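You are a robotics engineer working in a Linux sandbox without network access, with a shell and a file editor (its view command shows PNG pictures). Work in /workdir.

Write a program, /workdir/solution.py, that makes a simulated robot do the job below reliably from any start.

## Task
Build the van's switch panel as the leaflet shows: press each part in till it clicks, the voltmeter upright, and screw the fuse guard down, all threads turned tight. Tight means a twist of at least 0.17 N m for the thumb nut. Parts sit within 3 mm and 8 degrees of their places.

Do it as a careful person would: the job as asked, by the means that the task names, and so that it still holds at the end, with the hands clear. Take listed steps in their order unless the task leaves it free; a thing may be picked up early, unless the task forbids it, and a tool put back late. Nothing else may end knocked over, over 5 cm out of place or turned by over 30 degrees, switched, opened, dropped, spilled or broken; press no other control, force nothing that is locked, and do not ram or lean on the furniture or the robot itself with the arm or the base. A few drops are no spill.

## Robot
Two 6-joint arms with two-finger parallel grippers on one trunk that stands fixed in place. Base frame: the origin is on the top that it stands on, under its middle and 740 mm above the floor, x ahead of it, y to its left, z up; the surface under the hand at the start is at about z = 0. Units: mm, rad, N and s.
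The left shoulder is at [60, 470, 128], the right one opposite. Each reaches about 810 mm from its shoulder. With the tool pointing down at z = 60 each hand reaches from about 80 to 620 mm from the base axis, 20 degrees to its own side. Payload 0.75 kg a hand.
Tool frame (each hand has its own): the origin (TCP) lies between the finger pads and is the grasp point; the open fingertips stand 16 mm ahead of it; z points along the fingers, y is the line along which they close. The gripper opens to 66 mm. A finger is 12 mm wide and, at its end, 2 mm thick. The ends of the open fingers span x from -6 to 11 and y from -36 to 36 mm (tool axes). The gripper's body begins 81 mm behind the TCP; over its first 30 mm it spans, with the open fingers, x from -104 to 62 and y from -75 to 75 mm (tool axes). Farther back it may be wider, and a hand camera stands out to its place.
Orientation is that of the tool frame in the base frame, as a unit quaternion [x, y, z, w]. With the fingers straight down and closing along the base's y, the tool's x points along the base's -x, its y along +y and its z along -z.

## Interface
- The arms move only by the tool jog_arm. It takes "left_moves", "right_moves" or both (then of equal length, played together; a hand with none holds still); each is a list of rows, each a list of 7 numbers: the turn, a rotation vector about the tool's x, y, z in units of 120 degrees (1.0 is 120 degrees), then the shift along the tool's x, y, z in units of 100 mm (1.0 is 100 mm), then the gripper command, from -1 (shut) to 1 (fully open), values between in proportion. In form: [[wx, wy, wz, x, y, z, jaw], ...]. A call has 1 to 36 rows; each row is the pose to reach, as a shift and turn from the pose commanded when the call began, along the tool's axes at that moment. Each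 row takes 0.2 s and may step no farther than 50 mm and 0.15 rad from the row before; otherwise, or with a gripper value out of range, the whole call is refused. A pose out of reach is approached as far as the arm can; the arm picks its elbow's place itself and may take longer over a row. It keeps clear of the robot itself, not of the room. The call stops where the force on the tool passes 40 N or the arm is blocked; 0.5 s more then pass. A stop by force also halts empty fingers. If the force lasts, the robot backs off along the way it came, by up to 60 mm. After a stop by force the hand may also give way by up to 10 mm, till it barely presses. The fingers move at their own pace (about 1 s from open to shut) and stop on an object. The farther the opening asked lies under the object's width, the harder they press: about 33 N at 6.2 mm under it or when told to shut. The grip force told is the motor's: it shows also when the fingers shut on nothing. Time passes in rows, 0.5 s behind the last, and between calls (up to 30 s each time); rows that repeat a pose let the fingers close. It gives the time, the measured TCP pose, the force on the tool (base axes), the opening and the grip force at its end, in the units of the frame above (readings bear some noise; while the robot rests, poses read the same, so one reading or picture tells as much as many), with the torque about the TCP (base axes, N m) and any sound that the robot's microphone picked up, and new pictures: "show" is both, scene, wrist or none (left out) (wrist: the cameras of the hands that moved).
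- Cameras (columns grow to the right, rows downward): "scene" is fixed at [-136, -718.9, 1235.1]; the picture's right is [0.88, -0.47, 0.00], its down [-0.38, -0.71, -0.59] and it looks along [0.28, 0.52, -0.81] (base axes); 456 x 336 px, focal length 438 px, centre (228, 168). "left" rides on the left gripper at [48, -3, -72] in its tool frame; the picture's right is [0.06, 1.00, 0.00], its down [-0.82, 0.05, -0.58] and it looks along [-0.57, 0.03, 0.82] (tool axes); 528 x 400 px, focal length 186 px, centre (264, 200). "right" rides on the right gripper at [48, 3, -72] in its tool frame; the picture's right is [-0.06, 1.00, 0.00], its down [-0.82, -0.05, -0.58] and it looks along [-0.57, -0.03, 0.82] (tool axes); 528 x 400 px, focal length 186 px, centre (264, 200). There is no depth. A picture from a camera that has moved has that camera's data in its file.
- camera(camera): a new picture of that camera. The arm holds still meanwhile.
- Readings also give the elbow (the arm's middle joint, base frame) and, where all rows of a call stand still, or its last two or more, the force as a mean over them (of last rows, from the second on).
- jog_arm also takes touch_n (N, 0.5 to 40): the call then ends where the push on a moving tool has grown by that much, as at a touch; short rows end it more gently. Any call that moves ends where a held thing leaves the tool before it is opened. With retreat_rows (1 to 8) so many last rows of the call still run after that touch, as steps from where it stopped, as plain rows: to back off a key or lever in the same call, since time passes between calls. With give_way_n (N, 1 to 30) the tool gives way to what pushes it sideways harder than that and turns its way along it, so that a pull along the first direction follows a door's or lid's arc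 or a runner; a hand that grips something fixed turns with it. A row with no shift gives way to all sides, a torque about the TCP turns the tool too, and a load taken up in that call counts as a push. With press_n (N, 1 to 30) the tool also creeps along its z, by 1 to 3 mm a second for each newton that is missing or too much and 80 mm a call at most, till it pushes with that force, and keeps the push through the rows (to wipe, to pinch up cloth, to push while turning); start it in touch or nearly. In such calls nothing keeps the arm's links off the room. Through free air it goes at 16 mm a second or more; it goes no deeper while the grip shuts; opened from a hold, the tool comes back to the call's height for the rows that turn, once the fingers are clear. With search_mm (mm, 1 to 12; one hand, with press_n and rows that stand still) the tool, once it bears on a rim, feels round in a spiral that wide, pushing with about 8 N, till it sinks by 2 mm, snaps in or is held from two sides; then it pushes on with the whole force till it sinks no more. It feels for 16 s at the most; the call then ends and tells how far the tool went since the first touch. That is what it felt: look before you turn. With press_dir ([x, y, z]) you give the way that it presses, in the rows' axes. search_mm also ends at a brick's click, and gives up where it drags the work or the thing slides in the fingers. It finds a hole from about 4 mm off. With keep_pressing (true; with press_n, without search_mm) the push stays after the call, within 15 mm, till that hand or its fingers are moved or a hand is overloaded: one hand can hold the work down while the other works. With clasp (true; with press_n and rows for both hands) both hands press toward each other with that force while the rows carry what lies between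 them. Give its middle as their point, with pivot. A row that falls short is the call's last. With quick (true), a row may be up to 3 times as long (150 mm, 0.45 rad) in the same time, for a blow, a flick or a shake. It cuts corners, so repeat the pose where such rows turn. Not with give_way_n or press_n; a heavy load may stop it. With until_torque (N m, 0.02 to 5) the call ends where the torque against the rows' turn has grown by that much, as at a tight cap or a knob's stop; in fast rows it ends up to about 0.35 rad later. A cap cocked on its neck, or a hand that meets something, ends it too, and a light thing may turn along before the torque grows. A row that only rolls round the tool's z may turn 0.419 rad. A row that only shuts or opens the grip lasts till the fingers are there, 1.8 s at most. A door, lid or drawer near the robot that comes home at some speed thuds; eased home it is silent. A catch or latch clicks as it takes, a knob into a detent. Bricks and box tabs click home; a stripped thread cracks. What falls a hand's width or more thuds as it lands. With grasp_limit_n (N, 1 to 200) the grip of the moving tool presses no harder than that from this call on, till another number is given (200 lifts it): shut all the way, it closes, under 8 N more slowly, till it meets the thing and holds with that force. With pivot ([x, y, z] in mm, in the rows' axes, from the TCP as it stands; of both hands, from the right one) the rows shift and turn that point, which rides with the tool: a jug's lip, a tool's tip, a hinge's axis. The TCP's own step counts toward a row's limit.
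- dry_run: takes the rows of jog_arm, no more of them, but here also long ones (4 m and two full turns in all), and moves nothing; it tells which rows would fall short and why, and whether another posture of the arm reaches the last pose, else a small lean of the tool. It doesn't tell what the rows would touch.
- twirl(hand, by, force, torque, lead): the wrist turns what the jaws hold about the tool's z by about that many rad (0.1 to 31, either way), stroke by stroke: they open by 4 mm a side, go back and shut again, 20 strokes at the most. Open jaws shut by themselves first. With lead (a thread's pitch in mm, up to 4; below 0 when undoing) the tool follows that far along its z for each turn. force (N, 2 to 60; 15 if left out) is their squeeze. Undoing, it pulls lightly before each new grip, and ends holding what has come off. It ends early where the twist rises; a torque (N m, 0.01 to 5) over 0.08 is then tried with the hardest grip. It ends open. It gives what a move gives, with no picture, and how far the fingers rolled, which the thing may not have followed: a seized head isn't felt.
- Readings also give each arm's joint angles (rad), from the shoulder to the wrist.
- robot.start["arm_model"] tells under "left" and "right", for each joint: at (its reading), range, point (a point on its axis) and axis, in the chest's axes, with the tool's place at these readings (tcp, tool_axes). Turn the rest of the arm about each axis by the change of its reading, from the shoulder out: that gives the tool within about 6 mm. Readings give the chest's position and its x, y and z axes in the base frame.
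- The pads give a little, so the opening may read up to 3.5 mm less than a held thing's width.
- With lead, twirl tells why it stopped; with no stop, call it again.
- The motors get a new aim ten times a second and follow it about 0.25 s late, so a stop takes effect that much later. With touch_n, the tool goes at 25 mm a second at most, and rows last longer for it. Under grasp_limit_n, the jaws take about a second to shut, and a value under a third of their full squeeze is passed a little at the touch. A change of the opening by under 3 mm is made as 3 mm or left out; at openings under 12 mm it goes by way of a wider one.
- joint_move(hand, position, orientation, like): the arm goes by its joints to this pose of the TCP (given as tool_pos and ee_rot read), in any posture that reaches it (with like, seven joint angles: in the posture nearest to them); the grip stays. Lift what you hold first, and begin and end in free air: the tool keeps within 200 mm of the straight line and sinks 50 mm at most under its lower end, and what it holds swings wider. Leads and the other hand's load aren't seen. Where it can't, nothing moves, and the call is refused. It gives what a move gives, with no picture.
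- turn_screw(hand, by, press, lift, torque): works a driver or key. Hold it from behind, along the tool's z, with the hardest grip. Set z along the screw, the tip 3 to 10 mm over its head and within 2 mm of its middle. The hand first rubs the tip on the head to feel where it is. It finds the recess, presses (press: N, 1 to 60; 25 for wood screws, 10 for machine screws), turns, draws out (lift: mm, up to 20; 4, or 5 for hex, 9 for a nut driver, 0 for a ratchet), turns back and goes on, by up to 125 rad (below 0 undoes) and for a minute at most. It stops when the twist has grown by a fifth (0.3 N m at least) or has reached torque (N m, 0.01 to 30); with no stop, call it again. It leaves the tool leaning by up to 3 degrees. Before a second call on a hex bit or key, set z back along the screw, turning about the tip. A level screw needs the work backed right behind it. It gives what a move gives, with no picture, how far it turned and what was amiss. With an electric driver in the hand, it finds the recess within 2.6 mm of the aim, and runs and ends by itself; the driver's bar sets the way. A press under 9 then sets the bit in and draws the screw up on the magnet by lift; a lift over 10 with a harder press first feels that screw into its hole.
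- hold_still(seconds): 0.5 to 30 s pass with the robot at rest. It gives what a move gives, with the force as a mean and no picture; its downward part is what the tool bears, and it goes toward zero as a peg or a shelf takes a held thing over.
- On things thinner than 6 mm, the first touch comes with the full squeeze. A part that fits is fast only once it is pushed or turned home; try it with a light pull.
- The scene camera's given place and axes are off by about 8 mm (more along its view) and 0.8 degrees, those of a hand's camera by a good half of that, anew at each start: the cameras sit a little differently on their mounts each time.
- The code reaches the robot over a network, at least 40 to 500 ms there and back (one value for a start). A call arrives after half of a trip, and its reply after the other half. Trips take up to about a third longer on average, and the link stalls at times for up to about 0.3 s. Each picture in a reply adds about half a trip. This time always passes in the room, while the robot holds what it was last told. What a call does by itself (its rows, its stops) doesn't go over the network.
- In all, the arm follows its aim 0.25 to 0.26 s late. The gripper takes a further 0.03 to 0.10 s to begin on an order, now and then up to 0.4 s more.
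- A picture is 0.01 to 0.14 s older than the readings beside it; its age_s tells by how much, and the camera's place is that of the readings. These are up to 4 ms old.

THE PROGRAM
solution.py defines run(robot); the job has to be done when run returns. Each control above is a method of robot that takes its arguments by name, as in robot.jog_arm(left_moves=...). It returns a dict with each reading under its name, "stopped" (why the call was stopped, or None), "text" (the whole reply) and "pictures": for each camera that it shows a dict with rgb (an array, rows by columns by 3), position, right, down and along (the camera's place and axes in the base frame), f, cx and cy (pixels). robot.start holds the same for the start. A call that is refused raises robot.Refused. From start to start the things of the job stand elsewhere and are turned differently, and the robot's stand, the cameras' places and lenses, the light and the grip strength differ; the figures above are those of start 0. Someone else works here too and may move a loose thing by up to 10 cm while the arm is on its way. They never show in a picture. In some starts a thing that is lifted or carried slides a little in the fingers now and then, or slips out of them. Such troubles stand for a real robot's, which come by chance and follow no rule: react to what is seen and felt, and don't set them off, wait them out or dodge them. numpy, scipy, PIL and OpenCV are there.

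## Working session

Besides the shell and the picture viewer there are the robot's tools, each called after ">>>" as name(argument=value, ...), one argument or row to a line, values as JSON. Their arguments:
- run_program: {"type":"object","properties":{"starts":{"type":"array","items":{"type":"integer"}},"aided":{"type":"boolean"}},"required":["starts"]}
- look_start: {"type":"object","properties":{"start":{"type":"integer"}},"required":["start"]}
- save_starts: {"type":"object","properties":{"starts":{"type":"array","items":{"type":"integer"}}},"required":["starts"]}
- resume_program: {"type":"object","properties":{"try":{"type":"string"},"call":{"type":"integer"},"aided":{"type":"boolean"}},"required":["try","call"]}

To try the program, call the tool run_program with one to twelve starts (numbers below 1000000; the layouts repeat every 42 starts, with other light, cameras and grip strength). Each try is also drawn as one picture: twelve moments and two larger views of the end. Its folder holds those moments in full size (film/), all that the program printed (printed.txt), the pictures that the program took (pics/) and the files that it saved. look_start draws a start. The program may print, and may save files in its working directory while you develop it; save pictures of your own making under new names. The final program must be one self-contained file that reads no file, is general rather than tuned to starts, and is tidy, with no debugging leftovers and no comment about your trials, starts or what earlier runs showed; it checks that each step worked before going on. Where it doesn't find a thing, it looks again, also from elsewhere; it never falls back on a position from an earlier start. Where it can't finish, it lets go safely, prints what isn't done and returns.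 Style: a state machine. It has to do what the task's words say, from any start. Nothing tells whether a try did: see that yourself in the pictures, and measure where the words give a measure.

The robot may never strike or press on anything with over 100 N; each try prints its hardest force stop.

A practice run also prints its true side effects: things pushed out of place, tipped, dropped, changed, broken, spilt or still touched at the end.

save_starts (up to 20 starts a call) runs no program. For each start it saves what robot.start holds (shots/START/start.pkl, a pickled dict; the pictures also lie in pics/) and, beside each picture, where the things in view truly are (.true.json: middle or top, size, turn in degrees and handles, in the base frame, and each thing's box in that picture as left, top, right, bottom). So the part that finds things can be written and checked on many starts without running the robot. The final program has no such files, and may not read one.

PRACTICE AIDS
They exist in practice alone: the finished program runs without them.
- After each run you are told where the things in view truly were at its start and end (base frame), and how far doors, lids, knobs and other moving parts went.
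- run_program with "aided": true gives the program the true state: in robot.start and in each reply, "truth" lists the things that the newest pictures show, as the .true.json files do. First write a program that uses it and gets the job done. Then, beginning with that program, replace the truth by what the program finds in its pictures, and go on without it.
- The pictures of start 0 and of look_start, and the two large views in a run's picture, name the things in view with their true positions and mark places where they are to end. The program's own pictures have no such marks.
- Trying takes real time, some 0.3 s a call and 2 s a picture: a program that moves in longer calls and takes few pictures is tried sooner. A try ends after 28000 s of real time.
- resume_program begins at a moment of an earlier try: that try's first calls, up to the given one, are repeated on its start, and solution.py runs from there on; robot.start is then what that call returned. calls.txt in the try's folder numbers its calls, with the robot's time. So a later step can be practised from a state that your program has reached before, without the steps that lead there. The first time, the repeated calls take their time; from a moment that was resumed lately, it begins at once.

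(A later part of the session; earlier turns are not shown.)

```bash
cd /workdir && cat src/a_base.py src/b_kit.py
```

```text
"""Builds the van's switch panel with two arms and their hand cameras.

All places are in the bench frame: its origin lies on the bench under the middle of the
console, x points away from the robot, y to its left, z up. Each arm learns where it stands in
that frame, and how far its joints and its camera are off, by looking at the console.
Lengths are in mm, angles in rad unless a name or a call says degrees.
"""
import copy
import itertools
from collections import Counter
from dataclasses import dataclass, field, replace
from functools import cache, cached_property

import cv2
import numpy as np
from scipy.linalg import block_diag
from scipy.ndimage import gaussian_filter1d
from scipy.optimize import least_squares
from scipy.spatial import ConvexHull
from scipy.spatial.transform import Rotation


class Setback(Exception):
    """A step did not work out; the state machine decides what to do next."""


# ----------------------------------------------------------------------------------------------
# Poses, as 4 x 4 matrices
# ----------------------------------------------------------------------------------------------

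def pose(axes=np.eye(3), place=(0, 0, 0)):
    result = np.eye(4)
    result[:3, :3] = axes
    result[:3, 3] = place
    return result


def shift(x, y, z):
    return pose(place=(x, y, z))


def spin(vector):
    return cv2.Rodrigues(np.array(vector, float))[0]


def spin_vector(axes):
    return Rotation.from_matrix(axes[:3, :3]).as_rotvec()


def turn(axis, angle):
    """The pose that is turned by an angle about the coordinate axis 0, 1 or 2."""
    result = np.eye(4)
    i, j = (axis + 1) % 3, (axis + 2) % 3
    result[i, i] = result[j, j] = np.cos(angle)
    result[j, i] = np.sin(angle)
    result[i, j] = -result[j, i]
    return result


def turn_deg(axis, degrees):
    return turn(axis, np.radians(degrees))


def nudge(step):
    """The pose of a rotation vector followed by a shift."""
    return pose(spin(step[:3]), step[3:6])


def difference(start, end):
    """The step that nudges one pose into another, in the axes of the first."""
    step = inverse(start) @ end
    return np.r_[spin_vector(step), step[:3, 3]]


def inverse(frame):
    return pose(frame[:3, :3].T, -frame[:3, :3].T @ frame[:3, 3])


def carry(frame, points):
    return np.asarray(points) @ frame[:3, :3].T + frame[:3, 3]


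def unit(vectors):
    vectors = np.asarray(vectors, float)
    return vectors / np.maximum(np.linalg.norm(vectors, axis=-1, keepdims=True), 1e-12)


def length(vector):
    return float(np.linalg.norm(vector))


def wrap(angle, period=2 * np.pi):
    return (angle + period / 2) % period - period / 2


def heading(vector):
    return np.arctan2(vector[1], vector[0])


def lean(vector):
    """The angle in degrees between a unit vector and straight up."""
    return np.degrees(np.arccos(np.clip(vector[2], -1, 1)))


DOWN = turn_deg(1, 180)


# ----------------------------------------------------------------------------------------------
# Arm kinematics
# ----------------------------------------------------------------------------------------------

UPPER_ARM, ELBOW_SET, FOREARM, HAND_LENGTH = 300.0, 60.0, 300.0, 199.7
FLANGE = turn_deg(1, 90)


class Linkage:
    """One arm's six joints, as its motors read them, in the robot's base frame."""

    def __init__(self, name, start):
        model = start["arm_model"][name]
        self.shoulder = np.add(start["chest position"], model["point"][1])
        self.sense = np.sign(model["axis"][0][2])
        self.low, self.high = np.delete(model["range"], 2, axis=0).T

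    def frames(self, q):
        waist = shift(*self.shoulder) @ turn(2, self.sense * q[0])
        upper = waist @ turn(1, q[1])
        elbow = upper @ shift(ELBOW_SET, 0, UPPER_ARM) @ turn(1, q[2] - np.pi / 2)
        wrist = elbow @ shift(FOREARM, 0, 0) @ turn(0, self.sense * q[3])
        hand = wrist @ turn(1, q[4])
        tool = hand @ turn(0, self.sense * q[5]) @ shift(HAND_LENGTH, 0, 0) @ FLANGE
        return waist, upper, elbow, wrist, hand, tool

    def tool(self, q):
        return self.frames(q)[-1]

    def axes(self, q):
        """A point on each joint's axis, the axis itself, and the tool's pose."""
        frames = self.frames(q)
        columns = ((2, self.sense), (1, 1), (1, 1), (0, self.sense), (1, 1), (2, self.sense))
        axes = np.array([frame[:3, i] * sign for frame, (i, sign) in zip(frames, columns)])
        return np.array([frame[:3, 3] for frame in frames]), axes, frames[-1]

    def sharpened(self, q, tool):
        """Joint readings made finer by the reading of the tool's pose."""
        points, axes, own = self.axes(q)
        slopes = np.vstack([axes.T / 7e-4, np.cross(axes, own[:3, 3] - points).T / 0.06, np.eye(6) / 5e-4])
        errors = np.r_[spin_vector(tool @ inverse(own)) / 7e-4, (tool - own)[:3, 3] / 0.06, np.zeros(6)]
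        return q + np.linalg.lstsq(slopes, errors, rcond=None)[0]

    def weight_torques(self, q):
        points, axes, tool = self.axes(q)
        weights = (((points[1] + points[2]) / 2, 8.0, 1), ((points[2] + points[3]) / 2, 9.0, 2),
                   (carry(tool, (0, 0, -110)), 9.0, 5))
        torques = np.zeros(6)
        for centre, weight, last_joint in weights:
            arms = centre - points
            about = (axes[:, 1] * arms[:, 0] - axes[:, 0] * arms[:, 1]) * weight / 1000
            torques[:last_joint + 1] += about[:last_joint + 1]
        return torques

    def solutions(self, tool):
        """The elbow-up joint angles that give a tool pose, whatever the joints' ranges."""
        wrist = carry(tool, (0, 0, -HAND_LENGTH)) - self.shoulder
        out, span, upper = np.hypot(*wrist[:2]), length(wrist), np.hypot(UPPER_ARM, ELBOW_SET)
        if not 60 < span < upper + FOREARM - 0.2:
            return []
        waist = heading(wrist)
        rise = np.arctan2(wrist[2], out) + np.arccos(
            (upper ** 2 + span ** 2 - FOREARM ** 2) / (2 * upper * span))
        shoulder = np.pi / 2 - rise - np.arctan2(ELBOW_SET, UPPER_ARM)
        pitch = -np.arctan2(wrist[2] - upper * np.sin(rise), out - upper * np.cos(rise))
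        m = (turn(2, waist) @ turn(1, pitch))[:3, :3].T @ tool[:3, :3] @ FLANGE[:3, :3].T
        return [np.array([self.sense * waist, shoulder, pitch - shoulder + np.pi / 2,
                          self.sense * np.arctan2(s * m[1, 0], -s * m[2, 0]),
                          s * np.arccos(np.clip(m[0, 0], -1, 1)),
                          self.sense * np.arctan2(s * m[0, 1], s * m[0, 2])]) for s in (1, -1)]

    def nearest(self, tool, q):
        found = [q + wrap(option - q) for option in self.solutions(tool)]
        return min(found, key=lambda option: np.abs(option - q).sum()) if found else None

    def room(self, q):
        """How far the joint nearest to its stop is from it."""
        return float(np.minimum(q - self.low, self.high - q).min())


# ----------------------------------------------------------------------------------------------
# Shapes
# ----------------------------------------------------------------------------------------------

class Solid:
    """A painted box between two corners."""

    def __init__(self, paint, size, heights, at=(0, 0)):
        half = np.multiply(size, (0.5, 0.5))
        self.paint = paint
        self.low, self.high = np.r_[np.subtract(at, half), heights[0]], np.r_[at + half, heights[1]]
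        self.middle, self.half = (self.low + self.high) / 2, (self.high - self.low) / 2

    def corners(self):
        return np.array(list(itertools.product(*zip(self.low, self.high))))

    def hull(self):
        return self.corners()

    def spans(self, eye, rays):
        first, second = (self.low - eye) / rays, (self.high - eye) / rays
        return np.minimum(first, second), np.maximum(first, second)

    def entry(self, eye, rays):
        """How far along each ray the solid begins; infinite where the ray misses it."""
        near, far = self.spans(eye, rays)
        near = np.maximum(np.maximum(near[..., 0], near[..., 1]), near[..., 2])
        far = np.minimum(np.minimum(far[..., 0], far[..., 1]), far[..., 2])
        return np.where((near < far) & (near > 0), near, np.inf)

    def edges(self, eye, spacing):
        """Points on the edges that the eye faces, and the edges' directions."""
        points, directions = [], []
        for axis, signs in itertools.product(range(3), itertools.product((-1, 1), repeat=2)):
            corner = np.insert(signs, axis, 0)
            if (corner * (eye - self.middle) > self.half).any():
                count = int(2 * self.half[axis] / spacing)
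                along = np.eye(3)[axis]
                points.append(self.middle + (corner + np.outer(spread(count), along)) * self.half)
                directions += [along] * count
        return np.vstack(points + [np.zeros((0, 3))]), np.reshape(directions, (-1, 3))


class Drum(Solid):
    """A painted cylinder along z."""

    def hull(self):
        angles = np.pi * spread(36)
        return self.middle + self.half * [(np.cos(a), np.sin(a), end) for a in angles for end in (-1, 1)]

    def spans(self, eye, rays):
        near, far = super().spans(eye, rays)
        x, y = eye[..., 0] - self.middle[0], eye[..., 1] - self.middle[1]
        speed, ahead = rays[..., 0] ** 2 + rays[..., 1] ** 2, -rays[..., 0] * x - rays[..., 1] * y
        chord = np.sqrt(np.maximum(ahead ** 2 - speed * (x ** 2 + y ** 2 - self.half[0] ** 2), 0))
        near[..., 0], far[..., 0] = (ahead - chord) / speed, (ahead + chord) / speed
        return near, far

    def edges(self, eye, spacing):
        offset, radius = eye - self.middle, self.half[0]
        angles = np.pi * spread(int(2 * np.pi * radius / spacing))
        outward = np.c_[np.cos(angles), np.sin(angles), 0 * angles]
        points, directions = [], []
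        for end in (-1, 1):
            faced = outward[(outward @ offset > radius) | (end * offset[2] > self.half[2])]
            points.append(self.middle + radius * faced + (0, 0, end * self.half[2]))
            directions.append(np.cross((0, 0, 1), faced))
        if length(offset[:2]) > radius:
            heights = spread(int(2 * self.half[2] / spacing)) * self.half[2]
            for angle in heading(offset) + np.array([-1, 1]) * np.arccos(radius / length(offset[:2])):
                points.append(self.middle + [(radius * np.cos(angle), radius * np.sin(angle), 0)]
                              + np.outer(heights, (0, 0, 1)))
                directions.append(np.tile((0, 0, 1), (len(heights), 1)))
        return np.vstack(points), np.vstack(directions)


def spread(count):
    """So many evenly spaced values that lie well inside -1 to 1."""
    return (2 * np.arange(count) + 1) / max(count, 1) - 1


def first_hit(solids, eye, rays):
    """The index of the solid that each ray meets first, -1 for none, and how far along it."""
    rays = np.where(rays == 0, 1e-9, rays)
    entries = np.array([solid.entry(eye, rays) for solid in solids])
    depth = entries.min(0)
    return np.where(np.isfinite(depth), entries.argmin(0), -1), depth


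# ----------------------------------------------------------------------------------------------
# The kit
# ----------------------------------------------------------------------------------------------

MAT, RACK, FACE = 9.0, 17.0, 53.7
MAT_SIZE, MAT_AT, RACK_SIZE, RACK_AT = (280.0, 860.0), (-10.0, 0.0), (19.0, 191.0), (0.2, 310.0)
CONSOLE, GUARD = (150.0, 320.0), (205.0, 26.0)
COLUMNS = (108.0, 69.0, 30.0, -9.0)
ROCKER_ROW, FUSE_ROW = 33.9, -46.0
ROCKER_HOLE, ROUND_HOLE = (36.2, 20.8), 28.4
ROUND_HOLES = {"voltmeter": (33.9, -78.0), "charger": (33.9, -130.0), "outlet": (-40.0, -130.0)}
SHAFT, SHAFT_TOP = (-40.0, -85.0), FACE + 13
STUDS, STUD_TOP = ((-46.0, 140.0), (-46.0, -41.0)), FACE + 25.5


def floor_height(points):
    """The height of the bench, the mat or the console under points, a little inside their rims."""
    height = 0.0
    for size, at, top in ((MAT_SIZE, MAT_AT, MAT), (RACK_SIZE, RACK_AT, RACK), (CONSOLE, (0, 0), FACE)):
        inside = (np.multiply(size, 0.5) - abs(points[..., :2] - at)).min(-1)
        height = np.where((inside > -1.5) & (points[..., 2] > top - 2) | (inside > 2.5), top, height)
    return height


@dataclass(eq=False)
class Part:
    """A part of the kit. Its own z points up when it is seated, its x along its longer side.

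    It meets the console at the height "entry" above its seat, and the fingers bring it down to
    "leeway" above it. The voltmeter's "dial" is the angle from its x to the top of its scale.
    """
    name: str
    kind: str
    solids: list
    seat: np.ndarray
    entry: float
    leeway: float
    unseen: tuple = ()
    place: np.ndarray = None
    dial: float = None
    done: bool = False
    decoys: list = field(default_factory=list)

    @property
    def round(self):
        return isinstance(self.solids[0], Drum)

    @property
    def colour(self):
        """The paint by which the part is best told from the others."""
        return next((solid.paint for solid in self.solids if solid.paint not in ("black", "steel", "white", "hole")
                     and solid.half[2] > 0.5), "black")

    @property
    def half(self):
        return np.max([solid.high for solid in self.solids], axis=0)

    @cached_property
    def hull(self):
        return np.vstack([solid.hull() for solid in (*self.solids, *self.unseen) if solid.half[2] > 0.5])

    @cached_property
    def balls(self):
        """Balls without thickness all over the part's hull."""
        points = np.vstack([self.hull * (t, 1, 1) for t in np.linspace(1, 0, int(self.half[0] / 20) + 1)])
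        return np.c_[points, np.zeros(len(points))]

    @cached_property
    def undersides(self):
        """The directions, in the part's frame, that can point down while it rests on level ground."""
        faces = np.unique(ConvexHull(self.hull).equations.round(3), axis=0)
        normals, depths = unit(faces[:, :3]), -faces[:, 3]
        return normals[depths < np.where(normals @ normals.T > 0.85, depths, np.inf).min(1) + 0.01]

    @property
    def halfway(self):
        """The height above its seat under which the part has surely found its way in."""
        return (self.entry + self.leeway) / 2

    @property
    def started(self):
        """Whether the part was last seen standing in its seat, whether or not it is home."""
        offset = (self.place - self.seat)[:3, 3]
        return length(offset[:2]) < 3 and lean(self.place[:3, 2]) < 14 and offset[2] < self.halfway + 2

    def askew(self, place):
        """By how many degrees a pose turns the voltmeter's scale from upright."""
        return wrap(np.degrees(heading(place[:3, 0])) + self.dial, 360)

    def toppled(self, place):
        """The pose turned on to its nearest underside."""
        down = place[:3, :3] @ self.undersides[(self.undersides @ place[2, :3]).argmin()]
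        axis = np.cross(down, (0, 0, -1))
        return pose(spin(unit(axis) * np.arctan2(length(axis), -down[2])) @ place[:3, :3], place[:3, 3])

    def wobble(self, place):
        """By how many degrees a pose on level ground misses a stable one."""
        points = carry(place, 1.15 * self.hull)
        if np.ptp(floor_height(points + (0, 0, 100))) > 0:
            return 0.0
        return lean(self.toppled(place)[:3, :3] @ place[2, :3])

    def hover(self, places):
        """How far the part's lowest point is above the bench, the mat or the console in each pose."""
        points = self.hull @ places[..., :3, :3].swapaxes(-1, -2) + places[..., None, :3, 3]
        return (points[..., 2] - floor_height(points)).min(-1)

    def bodies(self, place=None):
        return [(self.place if place is None else place, solid) for solid in (*self.solids, *self.unseen)]


def discs(height, *layers):
    return [Drum(paint, size, (height - 0.1, height + 0.02 * (i + 1))) for i, (paint, size) in enumerate(layers)]


def kit():
    """The parts in the leaflet's order."""
    parts = []
    for colour, y in zip(("yellow", "blue", "green", "red"), COLUMNS):
        solids = [Solid("black", (35.0, 20.2), (-17, 5)), Solid(colour, (43.2, 24), (5, 7.3)),
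                  Solid(colour, (36.6, 19.4), (7.3, 16.6))]
        parts.append(Part(colour + " rocker", "rocker", solids, shift(ROCKER_ROW, y, FACE - 5), 22, 11))
    tops = {"voltmeter": [("steel", 33.4), ("white", 31)], "charger": [("teal", 33.4), ("black", 25)],
            "outlet": [("black", 33.4), ("white", 21.3), ("black", 18.2), ("brass", 4)]}
    for name, ((bezel, size), *layers) in tops.items():
        solids = [Drum("black", 27.7, (-17, 6.5)), Drum(bezel, 35.6, (6.5, 15.6)), Drum(bezel, size, (15.6, 16.7))]
        seat = shift(*ROUND_HOLES[name], FACE - 6.5)
        parts.append(Part(name, "module", solids + discs(16.7, *layers), seat, 23.5, 6))
    solids = [Drum("black", 24, (-8, 7)), Drum("black", 22.6, (7, 8)), Drum("hole", 6, (-8.02, -7.9))]
    parts.append(Part("knob", "knob", solids, shift(*SHAFT, FACE + 10), 11, 4))
    for colour, y in zip(("orange", "red", "brown", "blue"), COLUMNS):
        solids = [Solid(colour, (18.9, 4.7), (-2.7, 9.5))]
        solids += [Solid("steel", (5.3, 0.8), (-9.5, -2.7), (x, 0)) for x in (-4.55, 4.55)]
        seat = shift(FUSE_ROW, y, FACE + 2.7) @ turn_deg(2, 90)
        parts.append(Part(colour + " fuse", "fuse", solids, seat, 6.8, 3.4))
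    seat = shift(*np.mean(STUDS, axis=0), FACE + 9) @ turn_deg(2, 90)
    solids = [Solid("clear", GUARD, (8.9, 9))] + [Drum("any", 6.4, (8.9, 9.02), (x, 0)) for x in (-90.5, 90.5)]
    parts.append(Part("guard", "guard", solids, seat, STUD_TOP - FACE, 1, (Solid("any", GUARD, (-9, 8.9)),)))
    for name, stud in zip(("left nut", "right nut"), STUDS):
        solids = [Drum("brass", 25, (-3.5, 6.5)), Drum("brass", 12, (-6.5, -3.5)), *discs(6.5, ("hole", 6))]
        parts.append(Part(name, "nut", solids, shift(*stud, FACE + 24.5), STUD_TOP - FACE - 18, 0))
    return parts


def furniture(robot_foot):
    """All that stands fixed on the bench, as (pose, solid)."""
    solids = [Solid("table", (760, 1190), (-50, 0)),
              Solid("wood", MAT_SIZE, (0, MAT - 0.1), MAT_AT), Solid("mat", MAT_SIZE, (MAT - 0.1, MAT), MAT_AT),
              Solid("wood", CONSOLE, (MAT, FACE - 3)), Solid("white", CONSOLE, (FACE - 3, FACE)),
              Solid("any", RACK_SIZE, (MAT, RACK), RACK_AT),
              Drum("any", 12, (FACE, FACE + 1.5), SHAFT), Drum("any", 6, (FACE, SHAFT_TOP), SHAFT)]
    solids += [Drum("any", 6, (FACE, STUD_TOP), stud) for stud in STUDS]
    solids += [Solid("any", (11, 25), (FACE, FACE + 3.3), (FUSE_ROW, y)) for y in COLUMNS]
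    solids += [Solid("any", (72, 160), (FACE - 1, FACE + 0.1), (17, 50)), Solid("any", (50, 90), (FACE - 1, FACE + 0.1), (26, -104)),
               Solid("any", (50, 86), (FACE - 1, FACE + 0.1), (-48, -108))]
    solids += [Solid("black", (26, 26), (MAT, MAT + 14), (69 * i, 154 * j)) for i in (-1, 1) for j in (-1, 1)]
    bodies = [(np.eye(4), solid) for solid in solids]
    bodies.append((shift(148, 15, 0) @ turn_deg(1, 30), Solid("any", (140, 500), (0, 320), (70, 0))))
    foot = shift(*robot_foot[:2], 0)
    bodies += [(foot, Drum("any", 110, (0, 30))), (foot, Drum("any", 60, (0, 600)))]
    bodies += [(foot, Drum("black", size, (0, height), (60, 470 * side)))
               for size, height in ((200, 20), (150, 160)) for side in (-1, 1)]
    return bodies
```

```bash
cd /workdir && cat src/f_arm.py src/g_look.py
```

```text
# ----------------------------------------------------------------------------------------------
# One arm: calibration and motion
# ----------------------------------------------------------------------------------------------

ROW_TURN, ROW_SHIFT, ROWS_PER_CALL = np.radians(120), 100.0, 36
FRICTION_LAG = np.radians([0.27, 0.11, 0.47, 0.15, 0.10, 0.34])
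LOAD_LAG = np.radians([0.0, 0.07, 0.0, 0.0, 0.0, 0.0])
SAG = np.radians([0.0, 0.143, 0.14, 0.8, 0.6, 0.0])
STIFFNESS = np.array([150, 210, 215, 45, 58, 15])
CONSOLE_AHEAD, CROSSING_HEIGHT = 340.0, 52.0
ERROR_SPREAD = np.r_[np.radians([8, 0.7, 0.7, 3, 2]), np.radians([0.6, 0.6, 4]), 5, 5, 5, 200, 200, 5]
SIGHT_NOISE = np.diag(np.r_[np.radians([0.07] * 3), 0.2, 0.2, 0.2] ** 2)


def read_pose(reply, name):
    return pose(Rotation.from_quat(reply[name + "_ee_rot"]).as_matrix(), reply[name + "_tool_pos"])


class Arm:
    """Turns poses in the bench frame into the robot's rows, and its readings back into poses."""

    def __init__(self, robot, name, sounds):
        self.robot, self.name, self.sounds = robot, name, sounds
        self.side = 1 if name == "left" else -1
        self.linkage = Linkage(name, robot.start)
        picture = robot.start["pictures"][name]
        camera = pose(np.array([picture["right"], picture["down"], picture["along"]]).T, picture["position"])
        self.given_mount = nudge(difference(read_pose(robot.start, name), camera))
        self.offsets = np.zeros(6)
        self.mount_error = np.zeros(6)
        self.base = np.array([-CONSOLE_AHEAD, 0, 0])
        self.sightings = []
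        self.jaw = 1.0
        self.trim = np.zeros(6)
        self.load = np.zeros((0, 4))
        self.take_readings(robot.start)
        self.aim = self.joints - self.sag(self.joints)

    # -- what the arm knows of itself

    def take_readings(self, reply):
        self.reply = reply
        self.joints = self.linkage.sharpened(np.delete(reply[self.name + "_joint angles"], 2), read_pose(reply, self.name))
        self.opening = reply[self.name + "_opening"]
        self.force = np.array(reply[self.name + "_ft_force"])
        self.sounds += str(reply.get("heard", "")).split()

    def tool_at(self, q):
        return shift(*self.base) @ self.linkage.tool(q + self.offsets)

    @property
    def tool(self):
        return self.tool_at(self.joints)

    @property
    def tips(self):
        return carry(self.tool, (PAD_MIDDLE, 0, FINGERTIP))

    def mount(self):
        return self.given_mount @ nudge(self.mount_error)

    def posture(self, tool):
        """The joint angles for a tool pose, with the wrist bent the usual way; None if out of range."""
        for q in self.linkage.solutions(shift(*-self.base) @ tool)[:1]:
            q = wrap(q - self.offsets)
            if self.linkage.room(q) > 0.06 and q[4] > 0.25:
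                return q
        return None

    def posture_near(self, tool, q):
        found = self.linkage.nearest(shift(*-self.base) @ tool, q + self.offsets)
        return None if found is None else found - self.offsets

    def calibrate(self):
        """Fits the joints' offsets, the camera's mount and the arm's place to all sightings."""
        start = np.r_[self.offsets[:5], self.mount_error, self.base]
        expected = np.r_[np.zeros(11), self.base[:2], 0]
        weights = [np.linalg.inv(np.linalg.cholesky(spread + SIGHT_NOISE)) for _, _, spread in self.sightings]

        def misfit(values):
            self.offsets = np.r_[values[:5], self.offsets[5]]
            self.mount_error, self.base = values[5:11], values[11:]
            mount = self.mount()
            errors = [weight @ difference(camera, self.tool_at(q) @ mount)
                      for (q, camera, _), weight in zip(self.sightings, weights)]
            return np.r_[np.ravel(errors), (values - expected) / ERROR_SPREAD]

        best = least_squares(misfit, start, x_scale=ERROR_SPREAD, loss="soft_l1", f_scale=2.0)
        return float(np.sqrt(np.mean(misfit(best.x) ** 2)))

    def sight(self, view, reach):
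        found = sight_marks(view, FACE_MARKS, view.camera, view.free, reach)
        if found is not None:
            self.sightings.append((view.joints, *found))
        return found is not None

    def find_finger_roll(self, views):
        """Sets the last joint's offset so that the fingertips in the pictures lie along the tool's y."""
        blend = copy.copy(views[0])
        blend.rgb = np.mean([view.rgb for view in views], axis=0)
        found = sight_marks(blend, finger_marks(blend.opening), self.mount(), np.ones_like(blend.free), 10)
        if found is None:
            raise Setback(f"the {self.name} camera does not show the fingers where they belong")
        tips = np.array([(PAD_MIDDLE, side * blend.opening / 2, FINGERTIP) for side in (-1, 1)])
        eye, rays = self.mount()[:3, 3], carry(inverse(found[0]), tips) @ self.mount()[:3, :3].T
        tips = eye + rays * (FINGERTIP - eye[2]) / rays[:, 2:]
        roll = heading(tips[1] - tips[0]) - np.pi / 2
        self.offsets[5] += self.linkage.sense * roll
        self.mount_error = difference(self.given_mount, turn(2, -roll) @ self.mount())

    def pause(self, seconds):
        self.take_readings(self.robot.hold_still(seconds=seconds))

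    def look(self):
        return View(self.robot.camera(camera=self.name)["pictures"][self.name], self)

    # -- rows

    def sag(self, q):
        return SAG * self.linkage.weight_torques(q)

    def lag(self, q):
        return FRICTION_LAG + LOAD_LAG * abs(self.linkage.weight_torques(q))

    def aims(self, path):
        """Aims that lead a path by what friction and weight will hold the joints back."""
        q, aims = self.joints, []
        lead = np.clip(self.aim - self.trim + self.sag(q) - q, -self.lag(q), self.lag(q))
        for target in path:
            lag = self.lag(target)
            lead = np.clip(lead + 40 * (target - q), -lag, lag)
            aims.append(target + lead - self.sag(target) + self.trim)
            q = target
        return aims

    def send(self, aims, look=False, **options):
        """Plays aims as rows; gives the picture if one is asked for."""
        while aims:
            now, aims = aims[:ROWS_PER_CALL], aims[ROWS_PER_CALL:]
            start = self.linkage.tool(self.aim)
            steps = [difference(start, self.linkage.tool(aim)) for aim in now]
            rows = [[*map(float, step[:3] / ROW_TURN), *map(float, step[3:] / ROW_SHIFT), self.jaw] for step in steps]
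            show = "wrist" if look and not aims else "none"
            self.take_readings(self.robot.jog_arm(**{self.name + "_moves": rows}, show=show, **options))
            self.aim = now[-1]
            if self.reply["stopped"]:
                self.aim = self.joints
                raise Setback(f"the {self.name} arm was stopped: {self.reply['stopped']}")
        return View(self.reply["pictures"][self.name], self) if look else None

    def follow(self, path, look=False, **options):
        """Goes through joint postures, one to a row or more where a row would be too long."""
        aims, last = [], self.aim
        for aim in self.aims(path):
            step = difference(self.linkage.tool(last), self.linkage.tool(aim))
            count = int(max(length(step[:3]) / 0.135, length(step[3:]) / 45)) + 1
            aims += [last + (aim - last) * (i + 1) / count for i in range(count)]
            last = aim
        return self.send(aims + [last] * (2 if look else 1), look, **options)

    def swing(self, start, end):
        """The postures on the way by the joints."""
        count = int(np.abs(end - start).max() / 0.1) + 2
        return [start + (end - start) * t for t in (1 - np.cos(np.linspace(0, np.pi, count + 3)[1:])) / 2]

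    def line(self, q, end, step=12.0):
        """The postures on the straight way from a posture to a tool pose; None if there is none."""
        start = self.tool_at(q)
        way = difference(start, end)
        count = int(max(length(way[3:]) / step, length(way[:3]) / 0.1)) + 1
        path = []
        for i in range(count):
            following = self.posture_near(start @ nudge(way * (i + 1) / count), q)
            if following is None or self.linkage.room(following) < 0.03 or np.abs(following - q).max() > 0.35:
                return None
            q = following
            path.append(q)
        return path

    def slack(self, scene, q, opening=None, enough=20.0, laden=True):
        """The least gap between the scene and the forearm, the hand and what it holds."""
        frames = [shift(*self.base) @ frame for frame in self.linkage.frames(q + self.offsets)]
        fingers = finger_pair(self.opening if opening is None else opening)
        forearm = np.array([(x, 0, 0, 50) for x in range(0, 300, 50)])
        groups = (moved(frames[-1], np.vstack([fingers, self.load]) if laden else fingers),
                  moved(frames[-1], BODY_BALLS), moved(frames[2], forearm))
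        return min(scene.slack(group, enough) for group in groups)

    def lowest(self, q):
        """The height of the lowest point of the fingers and of what they hold."""
        return moved(self.tool_at(q), np.vstack([finger_pair(self.opening), self.load]))[:, 2].min()

    def raised(self, q, height):
        """A posture with the hand higher up: straight above, or else by the shoulder alone."""
        above = self.posture_near(shift(0, 0, height) @ self.tool_at(q), q)
        if above is not None and self.linkage.room(above) > 0.03 and above[4] > 0.2:
            return above
        return q - (0, height / 500, 0, 0, 0, 0)

    def travel(self, scene, goal, look=False):
        """Goes to a posture by the joints, with the hand raised as far as the way needs it."""
        wanted = min(self.slack(scene, self.joints) - 2, self.slack(scene, goal) - 2, 14.0)
        ways = []
        far = length((self.tool_at(goal) - self.tool)[:3, 3]) > 40
        for height in (0, 40, 80, 130, 200):
            tops = [self.raised(q, max(height, far * (CROSSING_HEIGHT - self.lowest(q)))) for q in (self.joints, goal)]
            stops = [self.joints, *tops, goal]
            path = [q for start, end in itertools.pairwise(stops) if np.abs(end - start).max() > 0.01
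                    for q in self.swing(start, end)] + [goal]
            ways.append((min(self.slack(scene, start + (end - start) * t)
                             for start, end in itertools.pairwise([self.joints] + path) for t in (0.5, 1)), path))
            if ways[-1][0] >= wanted:
                break
        slack, path = max(ways, key=lambda way: way[0])
        if slack < min(wanted, 3.0):
            raise Setback(f"the {self.name} arm finds no free way")
        self.trim = np.zeros(6)
        return self.follow(path, look)

    def glide(self, end, step=12.0, look=False, **options):
        path = self.line(self.joints, end, step)
        if path is None:
            raise Setback(f"the {self.name} arm cannot go straight there")
        return self.follow(path, look, **options)

    def miss(self, tool):
        """How far the fingertips are from where a tool pose would have them."""
        tips = [(PAD_MIDDLE, y, z) for y in (-15, 15) for z in (5, 30)]
        return float(np.linalg.norm(carry(tool, tips) - carry(self.tool, tips), axis=1).max())

    def settle(self, tool, within=0.7, tries=4):
        """Corrects the aim, in free air, until the tool has come to a pose that it was sent to."""
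        target = self.posture_near(tool, self.joints)
        for _ in range(tries):
            if self.miss(tool) < within:
                break
            self.trim = np.clip(self.trim + 0.8 * (target - self.joints), -0.03, 0.03)
            self.follow([target])

    def relax(self):
        """Aims at where the tool is, so that it neither creeps nor strains against anything."""
        self.trim = np.zeros(6)
        self.send([self.joints - self.sag(self.joints)])

    def open_to(self, opening):
        """Sets the opening for the rows to come."""
        self.jaw = float(np.clip(2 * opening / FULL_OPENING - 1, -1, 1))

    def set_jaw(self, opening, look=False, **options):
        self.open_to(opening)
        return self.send([self.aim] * 2, look, **options)

    def reset_aim(self, q):
        """Sets the aim, in free air, by the one call that takes an absolute pose."""
        tool = self.linkage.tool(q)
        self.take_readings(self.robot.joint_move(
            hand=self.name, position=tool[:3, 3].tolist(), like=np.insert(q, 2, 0).tolist(),
            orientation=Rotation.from_matrix(tool[:3, :3]).as_quat().tolist()))
        self.aim, self.trim = q, np.zeros(6)

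    # -- in touch with things

    def give(self, q, point, force):
        """How far beyond a posture the soft joints must aim for a point of the hand to push with a force."""
        points, axes, _ = self.linkage.axes(q + self.offsets)
        return np.cross(axes, point - self.base - points) @ force / 1000 / STIFFNESS

    def lower(self, tool, start, end):
        """Lowers the tool from one height over a pose to another, until it bears; gives the height reached."""
        for wanted in (start - 4.5, start - 7, *np.arange(start - 11, end, -4), end):
            self.glide(shift(0, 0, max(wanted, end)) @ tool, 2.5)
            height = (self.tool - tool)[2, 3]
            #dev log('lower', round(wanted, 1), (self.tool - tool)[:3, 3], self.force)
            if height > wanted + 2 or wanted <= end:
                return height

    def pushing(self, tool, point, force):
        """The aim at which a point of the hand, with the tool at a pose, pushes down with a force."""
        q = self.posture_near(tool, self.joints)
        if q is None:
            raise Setback(f"the {self.name} arm cannot push there")
        return q - self.sag(q) + self.give(q, point, (0, 0, -force))

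    def push(self, tool, point, force):
        aim = self.pushing(tool, point, force)
        self.send([(self.aim + aim) / 2, aim])

    def adopt(self, reply):
        """Takes the readings of a call that moved the aim by itself, and infers the aim from them."""
        self.take_readings(reply)
        self.aim = self.joints
        if "commanded pose is now the measured one" not in reply["text"]:
            self.aim = self.joints - self.sag(self.joints) - self.give(self.joints, self.tool[:3, 3], self.force)

    def feel_in(self, radius, force):
        """Presses straight down and feels round until what the hand holds has found its way in."""
        lower = self.posture_near(shift(0, 0, -1) @ self.tool, self.joints)
        down = unit(difference(self.linkage.tool(self.joints), self.linkage.tool(lower))[3:])
        rows = {self.name + "_moves": [[0] * 6 + [self.jaw]] * 2}
        self.adopt(self.robot.jog_arm(**rows, press_n=force, press_dir=down.tolist(), search_mm=radius))

    def twirl(self, angle, **options):
        self.adopt(self.robot.twirl(hand=self.name, by=angle, **options))
        self.open_to(self.opening)


# ----------------------------------------------------------------------------------------------
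# Where to look from
# ----------------------------------------------------------------------------------------------

PARK = (-110, 400, 230)
CALIBRATION_VIEWS = ((90, 155, 0, 0, 0), (60, 145, 60, 0, 20), (60, 145, -60, 0, -15), (60, 135, -120, 25, 0),
                     (40, 130, -90, 40, 0), (100, 135, 0, 25, 25), (130, 135, 30, -20, 0),
                     (90, 135, 90, 0, -20), (90, 130, -30, 10, -30))


def leaning(towards, degrees, yaw):
    """The tool's axes when it points down, turned by a yaw and leant so that the hand lies to one side."""
    return turn_deg(2, towards) @ turn_deg(1, degrees) @ turn_deg(2, yaw - towards) @ DOWN


def park_posture(arm):
    return arm.posture(shift(*np.multiply(PARK, (1, arm.side, 1))) @ DOWN)


def calibrate_on_console(arm):
    """Finds the console from above, then looks at it from many postures to learn the arm's errors."""
    views = []
    for x, y in ((-20, 90), (-50, 40), (-20, 160)):
        view = arm.follow(arm.swing(arm.joints, arm.posture(shift(x, arm.side * y, 230) @ DOWN)), look=True)
        score, console = find_console(view)
        view.camera = inverse(console) @ view.camera
        views.append(view)
        if score > 0.4 and arm.sight(view, 14):
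            arm.base = arm.base - console[:3, 3]
            arm.calibrate()
            break
    else:
        raise Setback(f"the {arm.name} camera does not find the console")
    for y, z, yaw, sideways, ahead in CALIBRATION_VIEWS:
        q = arm.posture(shift(-15, arm.side * y, z) @ turn_deg(0, -arm.side * sideways) @ turn_deg(1, ahead)
                        @ turn_deg(2, arm.side * yaw) @ DOWN)
        if q is not None:
            views.append(arm.follow(arm.swing(arm.joints, q), look=True))
            if arm.sight(views[-1], 14 if len(arm.sightings) < 4 else 6):
                arm.calibrate()
    if len(arm.sightings) < 6:
        raise Setback(f"the {arm.name} camera saw the console too seldom to rely on it")
    arm.find_finger_roll(views)
    return views


def survey_postures(arm, round_):
    """Postures from which the camera sees each spot on this arm's side of the bench twice or more.

    Each further round of them looks from other places.
    """
    varied = shift(35 * np.sin(2.1 * round_), 35 * np.sin(1.3 * round_), -25 * (round_ % 3)) @ turn_deg(2, 35 * np.sin(2 * round_))
    stands = ((-130, 60, 0), (-150, 260, 0), (-130, 470, 0), (-30, 330, 90), (20, 480, 0), (30, 300, 0),
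              (90, 420, 0), (-10, 400, -90), (-130, 200, -90), (30, 90, 0))
    return [q for x, y, yaw in stands
            if (q := arm.posture(shift(x, arm.side * y, 190) @ varied @ turn_deg(2, arm.side * yaw) @ DOWN)) is not None]


def close_postures(arm, scene, part, count=3):
    """Postures from which the camera sees a part between the fingers, from well spread directions."""
    options, spot, distance = [], part.place[:3, 3], 95.0 if part.kind == "guard" else 55.0
    leans = [(0, 0)] + list(itertools.product(range(0, 360, 60), (18, 36)))
    for (towards, degrees), back in itertools.product(leans, (distance, distance + 35)):
        if len(options) > 14 and degrees != 18:
            continue
        for yaw in range(0, 360, 30):
            tool = shift(*spot) @ leaning(towards, degrees, yaw) @ shift(10, 0, -back)
            q = arm.posture(tool)
            if q is not None and abs(q[5]) < 2.8 and arm.slack(scene, q, FULL_OPENING, 12) > 10:
                eye = (tool @ arm.mount())[:3, 3]
                low = spot + [(x, y, -3) for x in (-12, 12) for y in (-12, 12)]
                hidden = (scene.depths(eye, low - eye).min(0) < 0.88).mean()
                cost = 0.004 * degrees + 0.004 * (back - distance) + hidden + 0.02 * abs(lean(unit(eye - spot)) - 28)
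                options.append((cost, unit(eye - spot), q))
    chosen = []
    while options and len(chosen) < count:
        chosen.append(min(options, key=lambda option: option[0] + 0.02 * abs(option[2] - arm.joints).sum()
                          - min([0.7] + [length(option[1] - other[1]) for other in chosen])))
        options = [option for option in options if option is not chosen[-1]]
    return sorted((q for _, _, q in chosen), key=lambda q: q[5] * (1 if arm.joints[5] < 0 else -1))
```

```bash
cd /workdir && cat src/j_job.py
```

```text
# ----------------------------------------------------------------------------------------------
# The job
# ----------------------------------------------------------------------------------------------

HOVER = 6.0
SETBACKS_PER_PART, MOVES_PER_PART, SETBACKS_IN_ALL = 12, 14, 80
DIAL_TOLERANCE = 4.0
TIGHT = 0.25
PECKS = ((0, 0), (0, 0.9), (0, -0.9), (0.9, 0.4), (-0.9, -0.4), (0, 1.8), (0, -1.8), (0, 2.6), (0, -2.6))


class Job:
    """The state machine: each state is a method that does one step and gives the next state."""

    def __init__(self, robot):
        self.robot = robot
        self.sounds = []
        self.arms = [Arm(robot, name, self.sounds) for name in ("left", "right")]
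        self.bench = None
        self.part = None
        self.grasp = None
        self.goal = None
        self.insertions = self.presses = 0
        self.setbacks, self.moves, self.surveys = Counter(), Counter(), Counter()

    def run(self, state):
        while state is not None:
            #dev dev.state(self, state)
            try:
                state = state()
            except (Setback, self.robot.Refused) as trouble:
                print(f"{self.part.name if self.part else 'getting ready'}: {trouble}")
                #dev log('SETBACK', trouble)
                self.setbacks[self.part] += 1
                state = self.recover if self.setbacks.total() < SETBACKS_IN_ALL else self.report

    # -- helpers

    def hopeless(self):
        return self.setbacks[self.part] >= SETBACKS_PER_PART or self.moves[self.part] >= MOVES_PER_PART

    def park(self, arm):
        if np.abs(arm.joints - park_posture(arm)).max() > 0.1:
            arm.travel(self.bench.scene(), park_posture(arm))

    def use(self, arm):
        """Makes an arm the working one, with the other out of its way."""
        if arm is not self.arm:
            self.park(self.arm)
        self.arm = arm

    def look(self):
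        return Look(self.arm.look(), self.bench.scene(self.part), glare=True)

    def move_to(self, tool):
        q = self.arm.posture(tool)
        if q is None:
            raise Setback(f"the {self.arm.name} arm does not reach there")
        self.arm.travel(self.bench.scene(), q)

    def hold(self, grasp):
        """Notes how the part is held, or with None that the hand is empty."""
        self.grasp = grasp
        self.arm.load = np.zeros((0, 4)) if grasp is None else moved(inverse(grasp.tool), self.part.balls)

    def held_place(self):
        return self.arm.tool @ inverse(self.grasp.tool)

    def holding(self):
        return self.grasp is not None and self.arm.opening > 3

    def check_grip(self, look):
        """Sees how the part now lies in the hand; tells whether that is much as it was."""
        part, expected = self.part, self.held_place()
        if not self.holding():
            raise Setback("it has left the fingers")
        place, quality = fit_in_hand(part, expected, look)
        #dev dev.fit('hand', part, place, look, quality, difference(expected, place), self.arm.opening)
        square = self.grasp.square and abs(self.arm.opening - self.grasp.width) < 2.5
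        place = place if quality > FAINT_FIT else expected
        self.hold(replace(self.grasp, tool=inverse(place) @ look.view.tool, square=square))
        if part.name == "voltmeter":
            dial = read_dial(part, place, [look])
            part.dial = part.dial if dial is None else dial
            #dev log('dial', dial)
        change = difference(expected, place)
        return length(change[:3]) < 0.1 and length(change[3:]) < 4

    def back_off(self, way):
        """Moves the hand straight by a shift in the bench frame, and sets its aim right."""
        self.arm.glide(shift(*way) @ self.arm.tool, 6)
        self.arm.reset_aim(self.arm.joints - self.arm.sag(self.arm.joints))

    def let_go(self):
        """Opens the fingers without a jolt and draws them back."""
        arm = self.arm
        arm.relax()
        self.part.place = self.held_place()
        arm.set_jaw(max(arm.opening, self.grasp.width) + self.grasp.room)
        self.hold(None)
        self.back_off(-APPROACH * arm.tool[:3, 2])

    # -- getting ready

    def calibrate(self):
        for arm in self.arms:
            arm.reset_aim(park_posture(arm))
        for arm in self.arms:
            self.arm = arm
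            calibrate_on_console(arm)
            arm.follow(arm.swing(arm.joints, park_posture(arm)))
            #dev log(arm.name, len(arm.sightings), np.degrees(arm.offsets), np.degrees(arm.mount_error[:3]), arm.mount_error[3:], arm.base)
        self.bench = Bench(np.mean([arm.base for arm in self.arms], axis=0))
        return self.survey

    def survey(self):
        """Looks over the bench: all of it at first, later until the part in turn is found."""
        bench, part, looks = self.bench, self.part, []
        for arm in sorted(self.arms, key=lambda arm: arm is not self.arm):
            self.use(arm)
            arm.set_jaw(FULL_OPENING)
            postures = survey_postures(arm, self.surveys[part])
            looks += bench.looks([arm.travel(bench.scene(), q, look=True) for q in postures])
            if part is not None:
                bench.review(looks)
                bench.discover(looks, GOOD_FIT if self.surveys[part] == 0 else FAINT_FIT)
                if part.place is not None:
                    break
        if part is None:
            bench.discover(looks, GOOD_FIT)
        #dev dev.parts(bench)
        self.surveys[part] += 1
        return self.choose

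    def choose(self):
        """Takes the next part in the leaflet's order."""
        self.part = part = next((part for part in self.bench.parts if not part.done), None)
        if part is None or self.hopeless():
            return self.finish
        if part.place is None:
            return self.survey if self.surveys[part] < 8 else self.finish
        return self.locate

    def locate(self):
        """Looks at the part from close by, and at what lies around it."""
        bench, part, spot = self.bench, self.part, self.part.place[:3, 3]
        for arm in sorted(self.arms, key=lambda arm: -arm.side * spot[1] - 60 * (arm is self.arm)):
            postures = close_postures(arm, bench.scene(part), part)
            if len(postures) > 1:
                break
        self.use(arm)
        arm.set_jaw(FULL_OPENING)
        looks = bench.looks([arm.travel(bench.scene(), q, look=True) for q in postures])
        bench.review(looks, part)
        bench.confirm(part, looks)
        if part.place is None:
            bench.discover(looks, GOOD_FIT)
            raise Setback("it is not where it was seen")
        if part.name == "voltmeter":
            part.dial = read_dial(part, part.place, bench.amid_others(part, looks))
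            #dev log('dial', part.dial)
        return self.fasten() if self.ready_to_fasten() and self.presses < 2 else self.pick

    # -- handling a part

    def pick(self):
        part = self.part
        way = Planner(self.arms, self.bench, part).pick(0.5 * (self.setbacks[part] + max(0, self.moves[part] - 2)))
        if way is None:
            raise Setback("there is no way to grip it")
        _, arm, grasp, part.place, part.dial = way
        #dev log('plan', round(way[0], 1), arm.name, 'tilt', round(grasp.tilt), 'lean', round(lean(-(part.place @ grasp.tool)[:3, 2])), grasp.square, grasp.room)
        self.use(arm)
        arm.set_jaw(grasp.width + grasp.room)
        self.move_to(part.place @ grasp.tool @ shift(0, 0, -APPROACH))
        look = self.look()
        place, quality = fit_at_rest(part, part.place, look)
        #dev dev.fit('pre', part, place, look, quality, place[:3, 3] - part.place[:3, 3])
        if quality < GOOD_FIT - 0.03 * self.setbacks[part]:
            raise Setback("it does not lie as it did")
        part.place, tool = place, place @ grasp.tool
        arm.glide(tool @ shift(0, 0, -APPROACH + 6))
        arm.settle(tool @ shift(0, 0, -APPROACH + 6))
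        arm.glide(tool, 6)
        if arm.miss(tool) < 3:
            arm.settle(tool, 1.0, 1)
        #dev log('at grasp', round(arm.miss(tool), 1), (arm.tool - tool)[:3, 3], arm.force)
        if arm.miss(tool) > 3:
            raise Setback("the fingers met something on their way")
        arm.set_jaw(0)
        #dev log('closed', arm.opening, grasp.width, (arm.tool - tool)[:3, 3])
        if not 0.66 * grasp.width < arm.opening < grasp.width + 3:
            arm.set_jaw(grasp.width + grasp.room)
            raise Setback("the fingers did not close on it")
        self.hold(replace(grasp, tool=grasp.tool @ nudge(difference(tool, arm.tool) * (0, 1, 0, 1, 0, 1))))
        part.place = None
        self.moves[part] += 1
        self.insertions = self.presses = 0
        self.sounds.clear()
        arm.glide(shift(0, 0, LIFT) @ tool, 6)
        return self.decide

    def decide(self):
        """With the part in the hand: to its seat, or down again for a better grasp."""
        part, arm = self.part, self.arm
        self.check_grip(self.look())
        planner = Planner(self.arms, self.bench, part, held=True)
        to_seat = None
        if (part.name != "voltmeter" or part.dial is not None) and self.insertions < 3 and not self.hopeless():
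            to_seat = planner.seat_way(arm, self.grasp, part.dial)
        way = to_seat if to_seat and to_seat[0] < 5 else easiest(filter(None, [to_seat, planner.rest_way(arm, self.grasp)]))
        way = way or planner.makeshift_rest(arm, self.grasp)
        #dev log('decide', way and round(way[0], 1), way and way[1][:3, 3], way and lean(-(way[1] @ self.grasp.tool)[:3, 2]))
        if way is None:
            raise Setback("there is no place for it")
        self.goal = way[1]
        return self.insert if way is to_seat else self.put_down

    def put_down(self):
        part, arm = self.part, self.arm
        self.move_to(shift(0, 0, 20) @ self.goal @ self.grasp.tool)
        if not self.check_grip(self.look()) and not self.hopeless():
            raise Setback("it has shifted in the fingers")
        tool = shift(0, 0, 0.3) @ self.goal @ self.grasp.tool
        arm.glide(tool, 4)
        #dev log('put', (arm.tool - tool)[:3, 3], arm.force)
        self.let_go()
        part.place = settled(part, part.toppled(part.place))
        return self.choose

    def insert(self):
        """Holds the part over its seat, looks at both, and brings it in."""
        part, arm = self.part, self.arm
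        self.insertions += 1
        self.move_to(shift(0, 0, part.entry + HOVER + 8) @ self.goal @ self.grasp.tool)
        arm.glide(shift(0, 0, part.entry + HOVER) @ self.goal @ self.grasp.tool, 4)
        look = self.look()
        if not self.check_grip(look) or not self.grasp.square:
            raise Setback("it has shifted in the fingers")
        seat = part.seat @ turn_deg(2, -part.dial) if part.name == "voltmeter" else self.goal
        error = console_error(look.including(part.bodies(self.held_place())), seat[:3, 3])
        #dev log('console', error)
        self.goal = shift(*error) @ seat
        if part.kind == "nut":
            return self.screw
        height = self.peck_in() if part.kind == "fuse" else self.feel_in()
        if height > part.halfway:
            raise Setback("it did not find its way in")
        if part.name == "voltmeter":
            self.set_upright()
        self.let_go()
        return self.inspect

    def lower(self, aside=(0, 0)):
        """Lowers the part onto its seat, or a little aside; gives the height at which it stays."""
        part, arm = self.part, self.arm
        tool = self.goal @ shift(*aside, 0) @ self.grasp.tool
        arm.glide(shift(0, 0, part.entry + 2) @ tool, 4)
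        arm.settle(shift(0, 0, part.entry + 2) @ tool)
        return arm.lower(tool, part.entry + 2, part.leeway - (part.kind == "fuse"))

    def peck_in(self):
        """A fuse would turn in the fingers if it were dragged, so it is set down at spot after spot."""
        for aside in PECKS:
            height = self.lower(aside)
            if height < self.part.halfway:
                break
        #dev self.check_grip(self.look())
        return height

    def feel_in(self):
        height = self.lower()
        for _ in range(3 if self.part.kind == "guard" else 1):
            if height > self.part.halfway:
                self.arm.feel_in(4, 10)
                #dev dev.reply(self.arm, difference(self.goal, self.held_place()))
                self.check_grip(self.look())
                height = (self.held_place() - self.goal)[2, 3]
        return height

    def set_upright(self):
        """Turns the voltmeter in its hole until its scale is upright."""
        for _ in range(3):
            self.check_grip(self.look())
            askew = self.part.askew(self.held_place())
            #dev log('askew', askew)
            if abs(askew) < DIAL_TOLERANCE / 2:
                break
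            self.arm.glide(self.held_place() @ turn_deg(2, -askew) @ self.grasp.tool)

    def inspect(self):
        """Looks at a part that was left standing in its seat."""
        part, look = self.part, self.look()
        place, quality = fit_at_seat(part, part.seat, [look], np.arange(0, part.halfway, 3))
        #dev dev.fit('seat', part, place, look, quality, difference(part.seat, place))
        if quality < GOOD_FIT:
            return self.locate
        part.place = place
        if part.name == "voltmeter":
            part.dial = read_dial(part, place, [look])
            #dev log('dial', part.dial)
        return self.fasten() if self.ready_to_fasten() else self.locate

    def ready_to_fasten(self):
        part = self.part
        if part.name == "voltmeter" and (part.dial is None or abs(part.askew(part.place)) > DIAL_TOLERANCE):
            return False
        return part.started

    def fasten(self):
        return self.done if self.part.kind == "guard" else self.press

    def press(self):
        """Pushes the part home with the closed fingertips, ever harder until it clicks."""
        part, scene = self.part, self.bench.scene(self.part)
        self.presses += 1
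        tools = [part.seat @ turn_deg(2, angle) @ grasp_at(shift(0, 0, part.half[2]), 0, 0).tool
                 for angle in alike_turns(part, part.seat)]
        way = easiest((effort(arm, scene, tool, 0, 0) + length(difference(arm.tool, tool)[:3]) / 4 + (arm is not self.arm), arm, tool)
                      for arm in self.arms for tool in tools)
        if way is None:
            raise Setback("no hand reaches it to press it")
        _, arm, home = way
        self.use(arm)
        height = (part.place - part.seat)[2, 3] + 3
        arm.open_to(0)
        self.move_to(shift(0, 0, height + 14) @ home)
        arm.set_jaw(0)
        arm.glide(shift(0, 0, height) @ home, 5)
        arm.settle(shift(0, 0, height) @ home)
        force = 0.0
        while force < 52 and arm.force[2] < 35 and height > -2:
            arm.push(shift(0, 0, max(height - 3, 0)) @ home, arm.tips, force)
            before, height = height, (arm.tool - home)[2, 3]
            #dev log('push', force, (arm.tool - home)[:3, 3], arm.force, arm.sounds)
            if "snap" in self.sounds and height < 1.5 and before - height < 0.5:
                break
            force += 5 if before - height < 1.5 else 1
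        arm.relax()
        self.back_off((0, 0, APPROACH))
        if abs(height) > 2 or "snap" not in self.sounds and self.presses < 2:
            raise Setback("it did not click home")
        return self.done

    def screw(self):
        raise Setback("not written")

    def done(self):
        self.part.done, self.part.place = True, self.part.seat
        self.presses = 0
        self.sounds.clear()
        return self.choose

    # -- trouble and the end

    def recover(self):
        """Gets the hand clear, with the part if it still holds it."""
        arm = self.arm
        if self.bench is None:
            return self.calibrate if self.setbacks[None] < 3 else self.report
        arm.relax()
        arm.pause(1.5)
        if not self.holding():
            self.hold(None)
        if arm.lowest(arm.joints) < FACE + 30:
            self.back_off((0, 0, LIFT) if self.holding() else -APPROACH * arm.tool[:3, 2])
        return self.decide if self.holding() else self.choose

    def finish(self):
        for arm in self.arms:
            self.park(arm)
        return self.report

    def report(self):
        left = [part.name for part in (self.bench.parts if self.bench else kit()) if not part.done]
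        print("Not done: " + ", ".join(left) if left else "The panel is built.")


def run(robot):
    job = Job(robot)
    job.run(job.calibrate)
```

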